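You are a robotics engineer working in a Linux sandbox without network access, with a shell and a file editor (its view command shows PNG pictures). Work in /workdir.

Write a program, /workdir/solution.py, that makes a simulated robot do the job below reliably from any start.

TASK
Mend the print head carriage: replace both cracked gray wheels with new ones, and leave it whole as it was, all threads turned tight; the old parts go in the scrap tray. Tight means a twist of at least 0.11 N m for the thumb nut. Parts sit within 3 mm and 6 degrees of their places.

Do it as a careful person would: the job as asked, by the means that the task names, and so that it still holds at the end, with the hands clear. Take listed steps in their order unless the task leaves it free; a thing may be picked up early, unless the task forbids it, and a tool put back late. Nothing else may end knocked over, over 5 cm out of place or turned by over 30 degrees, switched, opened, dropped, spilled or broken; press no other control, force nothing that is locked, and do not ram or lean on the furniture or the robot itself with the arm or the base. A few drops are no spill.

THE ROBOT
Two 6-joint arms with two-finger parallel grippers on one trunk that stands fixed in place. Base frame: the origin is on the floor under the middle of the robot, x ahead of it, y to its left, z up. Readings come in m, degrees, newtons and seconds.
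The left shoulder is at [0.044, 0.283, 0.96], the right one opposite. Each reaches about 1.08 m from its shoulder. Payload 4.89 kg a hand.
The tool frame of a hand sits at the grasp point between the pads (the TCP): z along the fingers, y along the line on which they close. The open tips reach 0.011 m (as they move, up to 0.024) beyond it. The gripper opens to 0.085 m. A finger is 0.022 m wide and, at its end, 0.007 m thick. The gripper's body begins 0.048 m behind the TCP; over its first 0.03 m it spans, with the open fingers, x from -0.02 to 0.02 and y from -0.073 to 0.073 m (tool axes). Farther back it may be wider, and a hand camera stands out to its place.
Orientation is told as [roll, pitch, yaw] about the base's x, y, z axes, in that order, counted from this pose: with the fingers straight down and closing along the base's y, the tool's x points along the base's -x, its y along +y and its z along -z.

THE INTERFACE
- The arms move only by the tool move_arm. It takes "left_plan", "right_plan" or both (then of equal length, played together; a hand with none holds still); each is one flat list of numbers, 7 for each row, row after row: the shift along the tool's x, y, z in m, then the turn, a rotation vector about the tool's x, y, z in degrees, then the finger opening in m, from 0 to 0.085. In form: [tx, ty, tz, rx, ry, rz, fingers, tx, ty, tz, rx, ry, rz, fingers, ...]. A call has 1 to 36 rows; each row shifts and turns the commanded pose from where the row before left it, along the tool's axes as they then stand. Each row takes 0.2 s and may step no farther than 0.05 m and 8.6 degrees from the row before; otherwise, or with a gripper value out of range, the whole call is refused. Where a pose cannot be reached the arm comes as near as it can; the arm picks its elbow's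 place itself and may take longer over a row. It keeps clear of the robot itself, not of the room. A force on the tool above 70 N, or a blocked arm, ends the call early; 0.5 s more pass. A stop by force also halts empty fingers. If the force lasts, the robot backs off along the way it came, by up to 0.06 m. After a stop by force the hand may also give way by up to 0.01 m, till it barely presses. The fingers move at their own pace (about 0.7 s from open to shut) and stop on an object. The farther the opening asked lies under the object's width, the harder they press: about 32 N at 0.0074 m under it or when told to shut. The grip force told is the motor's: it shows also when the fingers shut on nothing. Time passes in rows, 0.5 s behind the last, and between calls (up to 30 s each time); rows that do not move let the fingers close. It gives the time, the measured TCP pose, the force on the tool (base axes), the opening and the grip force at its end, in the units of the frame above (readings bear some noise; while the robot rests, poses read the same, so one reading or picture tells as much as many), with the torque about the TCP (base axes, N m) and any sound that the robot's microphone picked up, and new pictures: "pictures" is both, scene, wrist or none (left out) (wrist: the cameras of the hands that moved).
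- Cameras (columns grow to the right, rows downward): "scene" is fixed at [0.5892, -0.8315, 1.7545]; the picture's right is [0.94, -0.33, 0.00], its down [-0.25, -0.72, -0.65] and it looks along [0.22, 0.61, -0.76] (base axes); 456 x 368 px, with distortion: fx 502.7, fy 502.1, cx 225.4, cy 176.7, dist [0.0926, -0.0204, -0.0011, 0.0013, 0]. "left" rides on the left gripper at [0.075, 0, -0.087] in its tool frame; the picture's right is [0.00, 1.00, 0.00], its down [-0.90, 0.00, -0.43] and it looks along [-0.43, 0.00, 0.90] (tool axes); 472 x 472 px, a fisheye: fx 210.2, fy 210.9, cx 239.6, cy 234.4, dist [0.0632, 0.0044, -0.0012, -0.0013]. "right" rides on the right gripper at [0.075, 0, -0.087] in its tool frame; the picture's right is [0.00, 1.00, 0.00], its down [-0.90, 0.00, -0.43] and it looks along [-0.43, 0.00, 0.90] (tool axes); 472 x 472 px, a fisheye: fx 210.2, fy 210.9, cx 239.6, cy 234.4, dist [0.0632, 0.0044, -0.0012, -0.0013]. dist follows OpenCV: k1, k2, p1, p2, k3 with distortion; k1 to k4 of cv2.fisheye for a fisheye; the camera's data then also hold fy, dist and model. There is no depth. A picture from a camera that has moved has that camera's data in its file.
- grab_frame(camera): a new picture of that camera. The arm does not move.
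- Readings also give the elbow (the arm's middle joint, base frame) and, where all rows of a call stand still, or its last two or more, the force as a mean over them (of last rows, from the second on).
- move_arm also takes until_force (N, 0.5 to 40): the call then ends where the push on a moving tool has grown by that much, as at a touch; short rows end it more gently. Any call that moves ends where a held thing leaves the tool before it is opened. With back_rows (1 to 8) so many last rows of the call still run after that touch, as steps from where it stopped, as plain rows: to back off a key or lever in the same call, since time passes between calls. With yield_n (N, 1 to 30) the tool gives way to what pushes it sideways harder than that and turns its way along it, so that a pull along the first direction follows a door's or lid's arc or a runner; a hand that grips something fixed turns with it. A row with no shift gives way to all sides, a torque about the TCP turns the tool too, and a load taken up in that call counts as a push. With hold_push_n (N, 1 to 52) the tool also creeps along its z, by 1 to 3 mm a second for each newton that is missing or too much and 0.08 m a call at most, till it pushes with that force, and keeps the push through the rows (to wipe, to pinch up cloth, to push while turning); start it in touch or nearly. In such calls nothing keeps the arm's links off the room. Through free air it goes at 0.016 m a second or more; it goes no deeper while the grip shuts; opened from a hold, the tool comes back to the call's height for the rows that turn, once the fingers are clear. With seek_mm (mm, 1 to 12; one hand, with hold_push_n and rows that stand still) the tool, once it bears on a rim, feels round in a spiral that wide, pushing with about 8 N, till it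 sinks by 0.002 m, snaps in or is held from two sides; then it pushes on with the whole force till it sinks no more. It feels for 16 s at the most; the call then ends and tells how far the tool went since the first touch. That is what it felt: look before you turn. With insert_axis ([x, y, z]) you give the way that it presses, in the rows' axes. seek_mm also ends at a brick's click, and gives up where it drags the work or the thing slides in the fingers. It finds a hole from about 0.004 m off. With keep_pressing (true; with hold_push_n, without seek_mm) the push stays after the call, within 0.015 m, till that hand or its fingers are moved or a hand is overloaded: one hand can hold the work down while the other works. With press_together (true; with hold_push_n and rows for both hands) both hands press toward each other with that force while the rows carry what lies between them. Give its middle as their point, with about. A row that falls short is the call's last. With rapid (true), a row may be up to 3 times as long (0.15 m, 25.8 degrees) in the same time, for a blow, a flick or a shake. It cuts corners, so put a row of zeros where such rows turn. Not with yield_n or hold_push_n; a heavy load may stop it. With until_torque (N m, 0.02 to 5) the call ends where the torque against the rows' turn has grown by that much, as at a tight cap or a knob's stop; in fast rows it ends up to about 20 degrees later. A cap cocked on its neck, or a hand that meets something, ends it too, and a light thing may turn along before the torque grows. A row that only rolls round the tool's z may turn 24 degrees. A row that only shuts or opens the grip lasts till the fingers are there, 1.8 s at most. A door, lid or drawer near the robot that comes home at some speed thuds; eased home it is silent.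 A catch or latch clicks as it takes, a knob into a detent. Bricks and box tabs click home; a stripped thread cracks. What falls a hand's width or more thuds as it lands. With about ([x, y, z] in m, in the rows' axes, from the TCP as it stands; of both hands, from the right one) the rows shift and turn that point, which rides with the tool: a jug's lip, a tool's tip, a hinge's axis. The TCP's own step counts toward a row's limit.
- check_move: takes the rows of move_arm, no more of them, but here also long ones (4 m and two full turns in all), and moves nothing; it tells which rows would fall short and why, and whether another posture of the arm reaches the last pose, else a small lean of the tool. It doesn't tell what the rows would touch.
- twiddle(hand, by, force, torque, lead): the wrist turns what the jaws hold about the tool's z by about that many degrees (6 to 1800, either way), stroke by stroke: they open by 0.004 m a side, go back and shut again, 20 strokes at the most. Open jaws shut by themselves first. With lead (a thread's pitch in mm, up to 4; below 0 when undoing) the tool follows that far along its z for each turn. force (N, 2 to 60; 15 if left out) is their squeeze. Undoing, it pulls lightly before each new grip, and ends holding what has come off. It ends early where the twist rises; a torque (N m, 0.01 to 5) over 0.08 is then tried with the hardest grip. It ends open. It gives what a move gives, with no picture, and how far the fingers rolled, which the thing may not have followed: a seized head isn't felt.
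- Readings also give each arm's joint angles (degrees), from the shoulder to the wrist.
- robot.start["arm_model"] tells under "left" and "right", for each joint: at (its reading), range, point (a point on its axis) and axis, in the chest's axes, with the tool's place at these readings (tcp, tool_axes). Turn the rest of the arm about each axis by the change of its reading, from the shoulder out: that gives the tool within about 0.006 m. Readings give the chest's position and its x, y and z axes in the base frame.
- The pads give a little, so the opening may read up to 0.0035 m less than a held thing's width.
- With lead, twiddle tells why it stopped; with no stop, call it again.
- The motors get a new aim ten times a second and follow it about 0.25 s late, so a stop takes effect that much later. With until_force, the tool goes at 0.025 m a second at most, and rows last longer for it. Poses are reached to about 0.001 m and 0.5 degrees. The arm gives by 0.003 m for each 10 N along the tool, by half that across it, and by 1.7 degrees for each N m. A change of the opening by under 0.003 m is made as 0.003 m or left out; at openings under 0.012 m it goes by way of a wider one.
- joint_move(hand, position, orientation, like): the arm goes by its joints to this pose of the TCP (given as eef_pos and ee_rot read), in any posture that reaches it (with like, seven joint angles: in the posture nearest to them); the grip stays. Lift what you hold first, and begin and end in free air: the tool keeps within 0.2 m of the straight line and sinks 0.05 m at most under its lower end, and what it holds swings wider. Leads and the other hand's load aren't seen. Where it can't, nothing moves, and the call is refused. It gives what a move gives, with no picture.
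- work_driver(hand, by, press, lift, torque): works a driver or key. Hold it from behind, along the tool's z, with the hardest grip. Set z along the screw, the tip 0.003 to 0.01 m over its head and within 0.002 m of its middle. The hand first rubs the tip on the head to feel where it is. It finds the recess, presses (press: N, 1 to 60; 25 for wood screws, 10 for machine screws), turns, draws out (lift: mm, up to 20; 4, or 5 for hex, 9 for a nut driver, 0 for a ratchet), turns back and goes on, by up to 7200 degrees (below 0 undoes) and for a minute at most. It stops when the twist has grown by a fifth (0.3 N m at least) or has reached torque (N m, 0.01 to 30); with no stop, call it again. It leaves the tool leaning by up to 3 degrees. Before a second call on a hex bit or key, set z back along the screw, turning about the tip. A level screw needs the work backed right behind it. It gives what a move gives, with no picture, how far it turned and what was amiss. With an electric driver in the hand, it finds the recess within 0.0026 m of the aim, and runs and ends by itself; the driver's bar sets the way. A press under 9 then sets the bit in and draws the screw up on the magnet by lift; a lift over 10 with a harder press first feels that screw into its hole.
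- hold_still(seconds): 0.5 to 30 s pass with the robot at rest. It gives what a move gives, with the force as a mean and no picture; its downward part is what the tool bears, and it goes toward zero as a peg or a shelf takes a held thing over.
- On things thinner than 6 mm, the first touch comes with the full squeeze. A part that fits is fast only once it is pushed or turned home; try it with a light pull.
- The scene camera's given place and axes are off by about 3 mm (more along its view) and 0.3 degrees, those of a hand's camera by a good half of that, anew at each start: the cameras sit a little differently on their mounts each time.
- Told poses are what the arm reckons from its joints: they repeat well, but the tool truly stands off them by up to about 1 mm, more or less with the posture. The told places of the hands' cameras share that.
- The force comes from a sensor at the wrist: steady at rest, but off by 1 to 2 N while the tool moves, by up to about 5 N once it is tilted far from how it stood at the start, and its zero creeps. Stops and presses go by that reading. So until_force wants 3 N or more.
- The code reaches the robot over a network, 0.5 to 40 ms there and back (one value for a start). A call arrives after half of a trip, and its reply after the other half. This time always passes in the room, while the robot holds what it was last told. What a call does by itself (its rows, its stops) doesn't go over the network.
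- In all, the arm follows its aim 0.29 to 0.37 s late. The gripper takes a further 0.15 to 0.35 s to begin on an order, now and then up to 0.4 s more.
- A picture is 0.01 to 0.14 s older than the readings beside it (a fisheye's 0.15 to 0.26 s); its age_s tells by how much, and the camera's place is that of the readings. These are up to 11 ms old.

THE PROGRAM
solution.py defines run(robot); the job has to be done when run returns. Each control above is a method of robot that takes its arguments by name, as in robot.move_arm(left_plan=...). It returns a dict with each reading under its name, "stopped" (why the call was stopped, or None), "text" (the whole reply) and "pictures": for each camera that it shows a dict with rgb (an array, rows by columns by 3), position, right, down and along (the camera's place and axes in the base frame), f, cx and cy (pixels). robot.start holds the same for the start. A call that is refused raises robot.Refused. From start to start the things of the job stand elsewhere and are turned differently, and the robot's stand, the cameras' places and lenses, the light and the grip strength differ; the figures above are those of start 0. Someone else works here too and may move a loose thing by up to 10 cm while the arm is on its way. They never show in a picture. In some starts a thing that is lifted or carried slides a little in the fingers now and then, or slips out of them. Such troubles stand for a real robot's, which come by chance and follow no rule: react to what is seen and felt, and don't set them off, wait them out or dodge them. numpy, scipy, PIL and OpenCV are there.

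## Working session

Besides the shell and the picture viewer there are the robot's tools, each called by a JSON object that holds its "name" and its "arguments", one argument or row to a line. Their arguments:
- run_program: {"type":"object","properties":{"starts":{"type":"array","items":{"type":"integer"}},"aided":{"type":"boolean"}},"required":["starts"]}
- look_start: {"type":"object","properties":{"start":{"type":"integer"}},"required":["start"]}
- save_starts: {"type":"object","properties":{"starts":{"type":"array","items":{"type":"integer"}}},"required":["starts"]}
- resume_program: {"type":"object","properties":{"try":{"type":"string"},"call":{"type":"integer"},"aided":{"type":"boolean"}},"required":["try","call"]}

Start 0 reads:
t: 0.0
left_eef_pos: [0.653, 0.2145, 1.0221]
left_ee_rot: [0.0, 0.0, 0.0]
left_force: [-0.1, -0.1, -0.3]
left_wrist_torque: [0.02, -0.02, -0.01]
left_grip_width: 0.0853
left_grasp_force: 0.1
left_joint angles: [6.8, 18.4, 0.0, 86.3, 104.7, 90.0, 6.8]
left_elbow: [0.192, 0.3969, 1.3631]
right_eef_pos: [0.5678, -0.306, 1.0126]
right_ee_rot: [0.0, -0.1, 0.0]
right_force: [0.1, -0.1, 0.1]
right_wrist_torque: [0.01, 0.01, 0.0]
right_grip_width: 0.0853
right_grasp_force: 0.1
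right_joint angles: [-2.3, 4.4, 0.0, 104.9, 109.3, 90.0, -2.3]
right_elbow: [0.0929, -0.414, 1.384]
chest position: [-0.0001, -0.0001, 0.9599]
chest axes: [[1.0, 0.0, 0.0], [0.0, 1.0, 0.0], [0.0, 0.0, 1.0]]
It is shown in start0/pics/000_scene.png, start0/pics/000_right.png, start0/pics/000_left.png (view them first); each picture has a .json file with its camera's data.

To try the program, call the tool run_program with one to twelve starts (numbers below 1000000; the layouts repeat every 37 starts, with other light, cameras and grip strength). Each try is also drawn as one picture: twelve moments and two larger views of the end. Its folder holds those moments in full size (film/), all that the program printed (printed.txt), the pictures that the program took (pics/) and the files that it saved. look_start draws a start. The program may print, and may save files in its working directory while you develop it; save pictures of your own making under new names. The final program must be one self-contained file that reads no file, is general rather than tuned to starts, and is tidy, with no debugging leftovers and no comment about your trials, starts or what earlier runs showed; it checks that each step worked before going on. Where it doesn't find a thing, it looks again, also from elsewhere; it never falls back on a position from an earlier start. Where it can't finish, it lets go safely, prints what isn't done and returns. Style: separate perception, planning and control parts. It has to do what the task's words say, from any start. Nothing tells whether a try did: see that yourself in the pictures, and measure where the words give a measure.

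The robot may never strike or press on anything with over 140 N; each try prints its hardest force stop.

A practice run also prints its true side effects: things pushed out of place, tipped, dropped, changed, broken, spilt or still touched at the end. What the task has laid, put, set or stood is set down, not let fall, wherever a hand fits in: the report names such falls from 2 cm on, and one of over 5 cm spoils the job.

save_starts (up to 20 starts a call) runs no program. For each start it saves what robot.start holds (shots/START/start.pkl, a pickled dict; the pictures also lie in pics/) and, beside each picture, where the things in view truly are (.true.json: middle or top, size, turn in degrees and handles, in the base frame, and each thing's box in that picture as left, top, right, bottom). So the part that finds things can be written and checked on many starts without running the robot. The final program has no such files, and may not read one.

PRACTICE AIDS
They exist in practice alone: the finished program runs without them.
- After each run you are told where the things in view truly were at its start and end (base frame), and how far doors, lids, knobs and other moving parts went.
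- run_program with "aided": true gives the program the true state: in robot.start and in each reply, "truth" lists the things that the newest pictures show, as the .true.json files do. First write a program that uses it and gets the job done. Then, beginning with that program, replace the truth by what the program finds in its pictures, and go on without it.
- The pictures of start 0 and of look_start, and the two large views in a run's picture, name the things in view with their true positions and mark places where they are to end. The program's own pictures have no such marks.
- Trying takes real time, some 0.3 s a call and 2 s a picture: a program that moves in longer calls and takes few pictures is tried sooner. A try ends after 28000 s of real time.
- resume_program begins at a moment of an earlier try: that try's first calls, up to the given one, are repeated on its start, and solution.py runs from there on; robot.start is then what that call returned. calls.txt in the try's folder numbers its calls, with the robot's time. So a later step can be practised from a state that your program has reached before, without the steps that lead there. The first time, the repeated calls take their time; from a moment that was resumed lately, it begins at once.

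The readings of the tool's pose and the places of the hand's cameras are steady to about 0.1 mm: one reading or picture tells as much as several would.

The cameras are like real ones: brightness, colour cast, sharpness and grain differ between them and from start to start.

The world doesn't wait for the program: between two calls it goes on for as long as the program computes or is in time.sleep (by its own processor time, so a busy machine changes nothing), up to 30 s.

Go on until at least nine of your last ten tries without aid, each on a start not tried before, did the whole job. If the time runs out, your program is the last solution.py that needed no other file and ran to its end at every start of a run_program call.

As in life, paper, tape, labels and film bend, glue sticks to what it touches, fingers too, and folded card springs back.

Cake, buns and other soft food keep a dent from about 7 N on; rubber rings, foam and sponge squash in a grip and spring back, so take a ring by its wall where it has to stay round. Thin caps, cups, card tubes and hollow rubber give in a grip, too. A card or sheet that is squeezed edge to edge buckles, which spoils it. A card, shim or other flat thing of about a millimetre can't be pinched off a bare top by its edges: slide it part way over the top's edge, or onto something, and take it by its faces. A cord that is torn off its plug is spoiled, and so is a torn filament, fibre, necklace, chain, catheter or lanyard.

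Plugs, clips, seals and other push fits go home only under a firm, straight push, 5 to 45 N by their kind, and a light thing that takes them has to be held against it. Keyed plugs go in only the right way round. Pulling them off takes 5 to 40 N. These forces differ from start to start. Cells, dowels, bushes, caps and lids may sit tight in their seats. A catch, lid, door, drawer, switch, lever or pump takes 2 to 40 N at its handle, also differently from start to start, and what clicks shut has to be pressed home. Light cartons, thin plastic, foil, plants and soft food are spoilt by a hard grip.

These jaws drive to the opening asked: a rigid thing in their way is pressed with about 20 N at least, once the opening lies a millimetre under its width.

```bash
cd /workdir; ls -laR . | head -50; cat start0/pics/*.json; nproc; free -g; python3 -c "import cv2, numpy, scipy, sys; print(cv2.__version__, numpy.__version__, scipy.__version__, sys.version)"; pip list 2>/dev/null
```

```text
.:
total 16
drwxr-xr-x  4 agent agent 4096 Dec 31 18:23 .
drwxr-xr-x 22 root  root  4096 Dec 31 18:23 ..
drwxr-xr-x  2 agent agent 4096 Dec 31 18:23 pics
drwxr-xr-x  3 agent agent 4096 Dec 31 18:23 start0

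./pics:
total 8
drwxr-xr-x 2 agent agent 4096 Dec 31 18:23 .
drwxr-xr-x 4 agent agent 4096 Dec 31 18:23 ..

./start0:
total 12
drwxr-xr-x 3 agent agent 4096 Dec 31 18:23 .
drwxr-xr-x 4 agent agent 4096 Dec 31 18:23 ..
drwxr-xr-x 2 agent agent 4096 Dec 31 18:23 pics

./start0/pics:
total 856
drwxr-xr-x 2 agent agent   4096 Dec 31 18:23 .
drwxr-xr-x 3 agent agent   4096 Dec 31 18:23 ..
-rw-r--r-- 1 agent agent    273 Jan  1  1970 000_left.json
-rw-r--r-- 1 agent agent 330038 Jan  1  1970 000_left.png
-rw-r--r-- 1 agent agent    271 Jan  1  1970 000_right.json
-rw-r--r-- 1 agent agent 281532 Jan  1  1970 000_right.png
-rw-r--r-- 1 agent agent    277 Jan  1  1970 000_scene.json
-rw-r--r-- 1 agent agent 240169 Jan  1  1970 000_scene.png
{"position": [0.5764, 0.2134, 1.1094], "right": [0.0001, 1.0, -0.0007], "down": [0.9026, 0.0002, 0.4304], "along": [0.4304, -0.0008, -0.9026], "f": 210.2, "cx": 239.6, "cy": 234.4, "fy": 210.9, "dist": [0.0632, 0.0044, -0.0012, -0.0013], "model": "fisheye", "age_s": 0.246}{"position": [0.4927, -0.3062, 1.1005], "right": [0.0001, 1.0, -0.0001], "down": [0.9023, 0.0, 0.4312], "along": [0.4312, -0.0001, -0.9023], "f": 210.2, "cx": 239.6, "cy": 234.4, "fy": 210.9, "dist": [0.0632, 0.0044, -0.0012, -0.0013], "model": "fisheye", "age_s": 0.178}{"position": [0.5892, -0.8315, 1.7545], "right": [0.9429, -0.333, 0.0], "down": [-0.2529, -0.7159, -0.6508], "along": [0.2168, 0.6137, -0.7592], "f": 502.7, "cx": 225.4, "cy": 176.7, "fy": 502.1, "dist": [0.0926, -0.0204, -0.0011, 0.0013, 0], "model": "radial", "age_s": 0.071}2
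               total        used        free      shared  buff/cache   available
Mem:               3           0           3           0           0           3
Swap:              0           0           0
4.12.0 2.3.5 1.16.1 3.13.15 (main, Aug  5 2026, 12:25:43) [GCC 15.3.0]
```

View /workdir/start0/pics/000_scene.png

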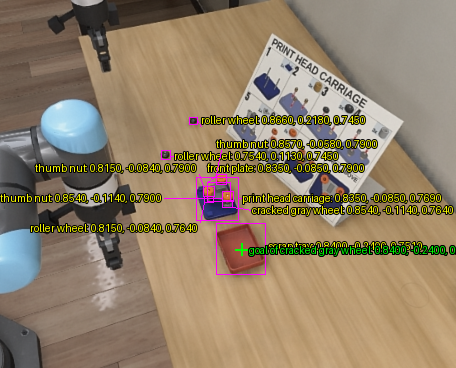

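View /workdir/start0/pics/000_right.png

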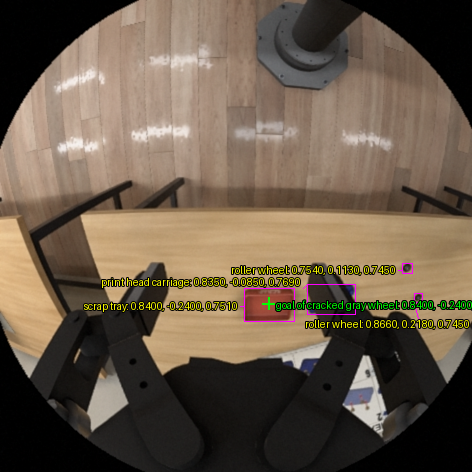

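View /workdir/start0/pics/000_left.png

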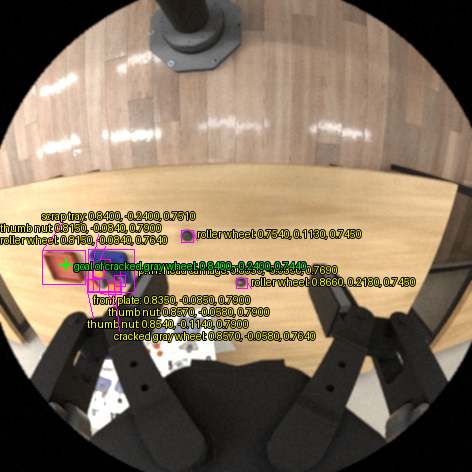

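{"name": "save_starts", "arguments": {
  "starts": [0,1,2,3,4,5,6,7,8,9,10,11,12,13,14,15,16,17,18,19]
}}

```text
shots/0: start.pkl, pics/000_scene.true.json, pics/000_right.true.json, pics/000_left.true.json
shots/1: start.pkl, pics/000_scene.true.json, pics/000_right.true.json, pics/000_left.true.json
shots/2: start.pkl, pics/000_scene.true.json, pics/000_right.true.json, pics/000_left.true.json
shots/3: start.pkl, pics/000_scene.true.json, pics/000_right.true.json, pics/000_left.true.json
shots/4: start.pkl, pics/000_scene.true.json, pics/000_right.true.json, pics/000_left.true.json
shots/5: start.pkl, pics/000_scene.true.json, pics/000_right.true.json, pics/000_left.true.json
shots/6: start.pkl, pics/000_scene.true.json, pics/000_right.true.json, pics/000_left.true.json
shots/7: start.pkl, pics/000_scene.true.json, pics/000_right.true.json, pics/000_left.true.json
shots/8: start.pkl, pics/000_scene.true.json, pics/000_right.true.json, pics/000_left.true.json
shots/9: start.pkl, pics/000_scene.true.json, pics/000_right.true.json, pics/000_left.true.json
shots/10: start.pkl, pics/000_scene.true.json, pics/000_right.true.json, pics/000_left.true.json
shots/11: start.pkl, pics/000_scene.true.json, pics/000_right.true.json, pics/000_left.true.json
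shots/12: start.pkl, pics/000_scene.true.json, pics/000_right.true.json, pics/000_left.true.json
shots/13: start.pkl, pics/000_scene.true.json, pics/000_right.true.json, pics/000_left.true.json
shots/14: start.pkl, pics/000_scene.true.json, pics/000_right.true.json, pics/000_left.true.json
shots/15: start.pkl, pics/000_scene.true.json, pics/000_right.true.json, pics/000_left.true.json
shots/16: start.pkl, pics/000_scene.true.json, pics/000_right.true.json, pics/000_left.true.json
shots/17: start.pkl, pics/000_scene.true.json, pics/000_right.true.json, pics/000_left.true.json
shots/18: start.pkl, pics/000_scene.true.json, pics/000_right.true.json, pics/000_left.true.json
shots/19: start.pkl, pics/000_scene.true.json, pics/000_right.true.json, pics/000_left.true.json
```

```bash
cd /workdir; ls -R shots/0; cat shots/0/pics/000_scene.true.json; echo; python3 -c "
import pickle
s=pickle.load(open('shots/0/start.pkl','rb'))
for k,v in s.items():
    if k=='pictures':
        for c,p in v.items(): print(c,{a:(b if a!='rgb' else b.shape) for a,b in p.items()})
    else: print(k,repr(v))
"
```

```text
shots/0:
pics
start.pkl

shots/0/pics:
000_left.json
000_left.png
000_left.true.json
000_right.json
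000_right.png
000_right.true.json
000_scene.json
000_scene.png
000_scene.true.json
{"time_s": 0.0, "things": [{"name": "print head carriage", "centre": [0.835, -0.085, 0.769], "size": [0.1, 0.086, 0.058], "yaw": -93.0, "tilt": 0, "foot_top_z": [0.74, 0.798], "box": [196, 177, 238, 220]}, {"name": "roller wheel", "centre": [0.754, 0.113, 0.745], "size": [0.024, 0.024, 0.011], "yaw": -133.0, "tilt": 0, "foot_top_z": [0.74, 0.751], "box": [161, 150, 170, 159]}, {"name": "roller wheel", "centre": [0.866, 0.218, 0.745], "size": [0.024, 0.024, 0.011], "yaw": 111.0, "tilt": 0, "foot_top_z": [0.74, 0.751], "box": [189, 117, 197, 124]}, {"name": "roller wheel", "centre": [0.815, -0.084, 0.764], "size": [0.024, 0.024, 0.011], "yaw": -93.0, "tilt": 0, "foot_top_z": [0.759, 0.77], "box": [204, 196, 213, 202]}, {"name": "front plate", "centre": [0.835, -0.085, 0.79], "size": [0.073, 0.058, 0.019], "yaw": -93.0, "tilt": 0, "foot_top_z": [0.781, 0.8], "box": [207, 182, 230, 201]}, {"name": "thumb nut", "centre": [0.857, -0.058, 0.79], "size": [0.026, 0.026, 0.012], "yaw": -93.0, "tilt": 0, "foot_top_z": [0.784, 0.796], "box": [216, 174, 226, 184]}, {"name": "thumb nut", "centre": [0.854, -0.114, 0.79], "size": [0.026, 0.026, 0.012], "yaw": -93.0, "tilt": 0, "foot_top_z": [0.784, 0.796], "box": [222, 191, 233, 201]}, {"name": "thumb nut", "centre": [0.815, -0.084, 0.79], "size": [0.026, 0.026, 0.012], "yaw": -93.0, "tilt": 0, "foot_top_z": [0.784, 0.796], "box": [203, 186, 214, 196]}, {"name": "cracked gray wheel", "centre": [0.857, -0.058, 0.764], "size": [0.024, 0.024, 0.011], "yaw": -93.0, "tilt": 0, "foot_top_z": [0.759, 0.77]}, {"name": "cracked gray wheel", "centre": [0.854, -0.114, 0.764], "size": [0.024, 0.024, 0.011], "yaw": -93.0, "tilt": 0, "foot_top_z": [0.759, 0.77], "box":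 [222, 200, 232, 207]}, {"name": "scrap tray inside", "top": [0.84, -0.24, 0.744], "size": [0.1, 0.075], "yaw": -90.0}, {"name": "scrap tray", "centre": [0.84, -0.24, 0.751], "size": [0.11, 0.085, 0.022], "yaw": -90.0, "tilt": 0, "foot_top_z": [0.74, 0.762], "box": [216, 223, 265, 274]}]}
stopped None
text 't: 0.0\nleft_eef_pos: [0.653, 0.2145, 1.0221]\nleft_ee_rot: [0.0, 0.0, 0.0]\nleft_force: [-0.1, -0.1, -0.3]\nleft_wrist_torque: [0.02, -0.02, -0.01]\nleft_grip_width: 0.0853\nleft_grasp_force: 0.1\nleft_joint angles: [6.8, 18.4, 0.0, 86.3, 104.7, 90.0, 6.8]\nleft_elbow: [0.192, 0.3969, 1.3631]\nright_eef_pos: [0.5678, -0.306, 1.0126]\nright_ee_rot: [0.0, -0.1, 0.0]\nright_force: [0.1, -0.1, 0.1]\nright_wrist_torque: [0.01, 0.01, 0.0]\nright_grip_width: 0.0853\nright_grasp_force: 0.1\nright_joint angles: [-2.3, 4.4, 0.0, 104.9, 109.3, 90.0, -2.3]\nright_elbow: [0.0929, -0.414, 1.384]\nchest position: [-0.0001, -0.0001, 0.9599]\nchest axes: [[1.0, 0.0, 0.0], [0.0, 1.0, 0.0], [0.0, 0.0, 1.0]]'
t 0.0
left_eef_pos [0.653, 0.2145, 1.0221]
left_ee_rot [0.0, 0.0, 0.0]
left_force [-0.1, -0.1, -0.3]
left_wrist_torque [0.02, -0.02, -0.01]
left_grip_width 0.0853
left_grasp_force 0.1
left_joint angles [6.8, 18.4, 0.0, 86.3, 104.7, 90.0, 6.8]
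left_elbow [0.192, 0.3969, 1.3631]
right_eef_pos [0.5678, -0.306, 1.0126]
right_ee_rot [0.0, -0.1, 0.0]
right_force [0.1, -0.1, 0.1]
right_wrist_torque [0.01, 0.01, 0.0]
right_grip_width 0.0853
right_grasp_force 0.1
right_joint angles [-2.3, 4.4, 0.0, 104.9, 109.3, 90.0, -2.3]
right_elbow [0.0929, -0.414, 1.384]
chest position [-0.0001, -0.0001, 0.9599]
chest axes [[1.0, 0.0, 0.0], [0.0, 1.0, 0.0], [0.0, 0.0, 1.0]]
scene {'position': array([ 0.5892, -0.8315,  1.7545]), 'right': array([ 0.9429, -0.333 ,  0.    ]), 'down': array([-0.2529, -0.7159, -0.6508]), 'along': array([ 0.2168,  0.6137, -0.7592]), 'f': 502.7, 'cx': 225.4, 'cy': 176.7, 'fy': 502.1, 'dist': array([ 0.0926, -0.0204, -0.0011,  0.0013,  0.    ]), 'model': 'radial', 'age_s': 0.071, 'rgb': (368, 456, 3)}
right {'position': array([ 0.4927, -0.3062,  1.1005]), 'right': array([ 1.e-04,  1.e+00, -1.e-04]), 'down': array([0.9023, 0.    , 0.4312]), 'along': array([ 4.312e-01, -1.000e-04, -9.023e-01]), 'f': 210.2, 'cx': 239.6, 'cy': 234.4, 'fy': 210.9, 'dist': array([ 0.0632,  0.0044, -0.0012, -0.0013]), 'model': 'fisheye', 'age_s': 0.178, 'rgb': (472, 472, 3)}
left {'position': array([0.5764, 0.2134, 1.1094]), 'right': array([ 1.e-04,  1.e+00, -7.e-04]), 'down': array([9.026e-01, 2.000e-04, 4.304e-01]), 'along': array([ 4.304e-01, -8.000e-04, -9.026e-01]), 'f': 210.2, 'cx': 239.6, 'cy': 234.4, 'fy': 210.9, 'dist': array([ 0.0632,  0.0044, -0.0012, -0.0013]), 'model': 'fisheye', 'age_s': 0.246, 'rgb': (472, 472, 3)}
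arm_model {'left': {'at': [6.77, 18.36, 0.01, 86.31, 104.67, 89.99, 6.78], 'range': [[-170.0, 170.0], [-95.0, 112.0], [0.0, 0.0], [2.0, 164.0], [-66.0, 273.0], [-170.0, 170.0], [-175.0, 175.0]], 'point': [[0.06, 0.42, 0.0], [0.0437, 0.283, 0.0], [0.0437, 0.283, 0.0], [0.1921, 0.3973, 0.4034], [0.5687, 0.3525, 0.3041], [0.5537, 0.2264, 0.3041], [0.653, 0.2146, 0.2041]], 'axis': [[0.0, 0.0, -1.0], [0.1179, 0.993, 0.0], [0.0, 0.0, 0.0], [0.1179, 0.993, 0.0], [-0.1179, -0.993, 0.0], [0.993, -0.1179, 0.0001], [-0.0001, 0.0002, 1.0]], 'slides': [False, False, False, False, False, False, False], 'tcp': [0.653, 0.2146, 0.0621], 'tool_axes': [[-1.0, -0.0001, -0.0001], [-0.0001, 1.0, -0.0002], [0.0001, -0.0002, -1.0]]}, 'right': {'at': [-2.28, 4.37, 0.0, 104.87, 109.3, 89.99, -2.28], 'range': [[-170.0, 170.0], [-95.0, 112.0], [0.0, 0.0], [2.0, 164.0], [-66.0, 273.0], [-170.0, 170.0], [-175.0, 175.0]], 'point': [[0.06, -0.42, 0.0], [0.0655, -0.2821, 0.0], [0.0655, -0.2821, 0.0], [0.0926, -0.4143, 0.4238], [0.4624, -0.429, 0.2946], [0.4675, -0.3021, 0.2946], [0.5675, -0.3061, 0.1947]], 'axis': [[0.0, 0.0, 1.0], [0.0398, 0.9992, 0.0], [0.0, 0.0, 0.0], [0.0398, 0.9992, 0.0], [-0.0398, -0.9992, 0.0], [-0.9992, 0.0398, -0.0011], [0.0011, 0.0001, -1.0]], 'slides': [False, False, False, False, False, False, False], 'tcp': [0.5677, -0.3061, 0.0527], 'tool_axes': [[-1.0, 0.0001, -0.0011], [0.0001, 1.0, 0.0001], [0.0011, 0.0001, -1.0]]}}
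```

{"name": "save_starts", "arguments": {
  "starts": [20,21,22,23,24,25,26,27,28,29,30,31,32,33,34,35,36]
}}

```text
shots/20: start.pkl, pics/000_scene.true.json, pics/000_right.true.json, pics/000_left.true.json
shots/21: start.pkl, pics/000_scene.true.json, pics/000_right.true.json, pics/000_left.true.json
shots/22: start.pkl, pics/000_scene.true.json, pics/000_right.true.json, pics/000_left.true.json
shots/23: start.pkl, pics/000_scene.true.json, pics/000_right.true.json, pics/000_left.true.json
shots/24: start.pkl, pics/000_scene.true.json, pics/000_right.true.json, pics/000_left.true.json
shots/25: start.pkl, pics/000_scene.true.json, pics/000_right.true.json, pics/000_left.true.json
shots/26: start.pkl, pics/000_scene.true.json, pics/000_right.true.json, pics/000_left.true.json
shots/27: start.pkl, pics/000_scene.true.json, pics/000_right.true.json, pics/000_left.true.json
shots/28: start.pkl, pics/000_scene.true.json, pics/000_right.true.json, pics/000_left.true.json
shots/29: start.pkl, pics/000_scene.true.json, pics/000_right.true.json, pics/000_left.true.json
shots/30: start.pkl, pics/000_scene.true.json, pics/000_right.true.json, pics/000_left.true.json
shots/31: start.pkl, pics/000_scene.true.json, pics/000_right.true.json, pics/000_left.true.json
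shots/32: start.pkl, pics/000_scene.true.json, pics/000_right.true.json, pics/000_left.true.json
shots/33: start.pkl, pics/000_scene.true.json, pics/000_right.true.json, pics/000_left.true.json
shots/34: start.pkl, pics/000_scene.true.json, pics/000_right.true.json, pics/000_left.true.json
shots/35: start.pkl, pics/000_scene.true.json, pics/000_right.true.json, pics/000_left.true.json
shots/36: start.pkl, pics/000_scene.true.json, pics/000_right.true.json, pics/000_left.true.json
```

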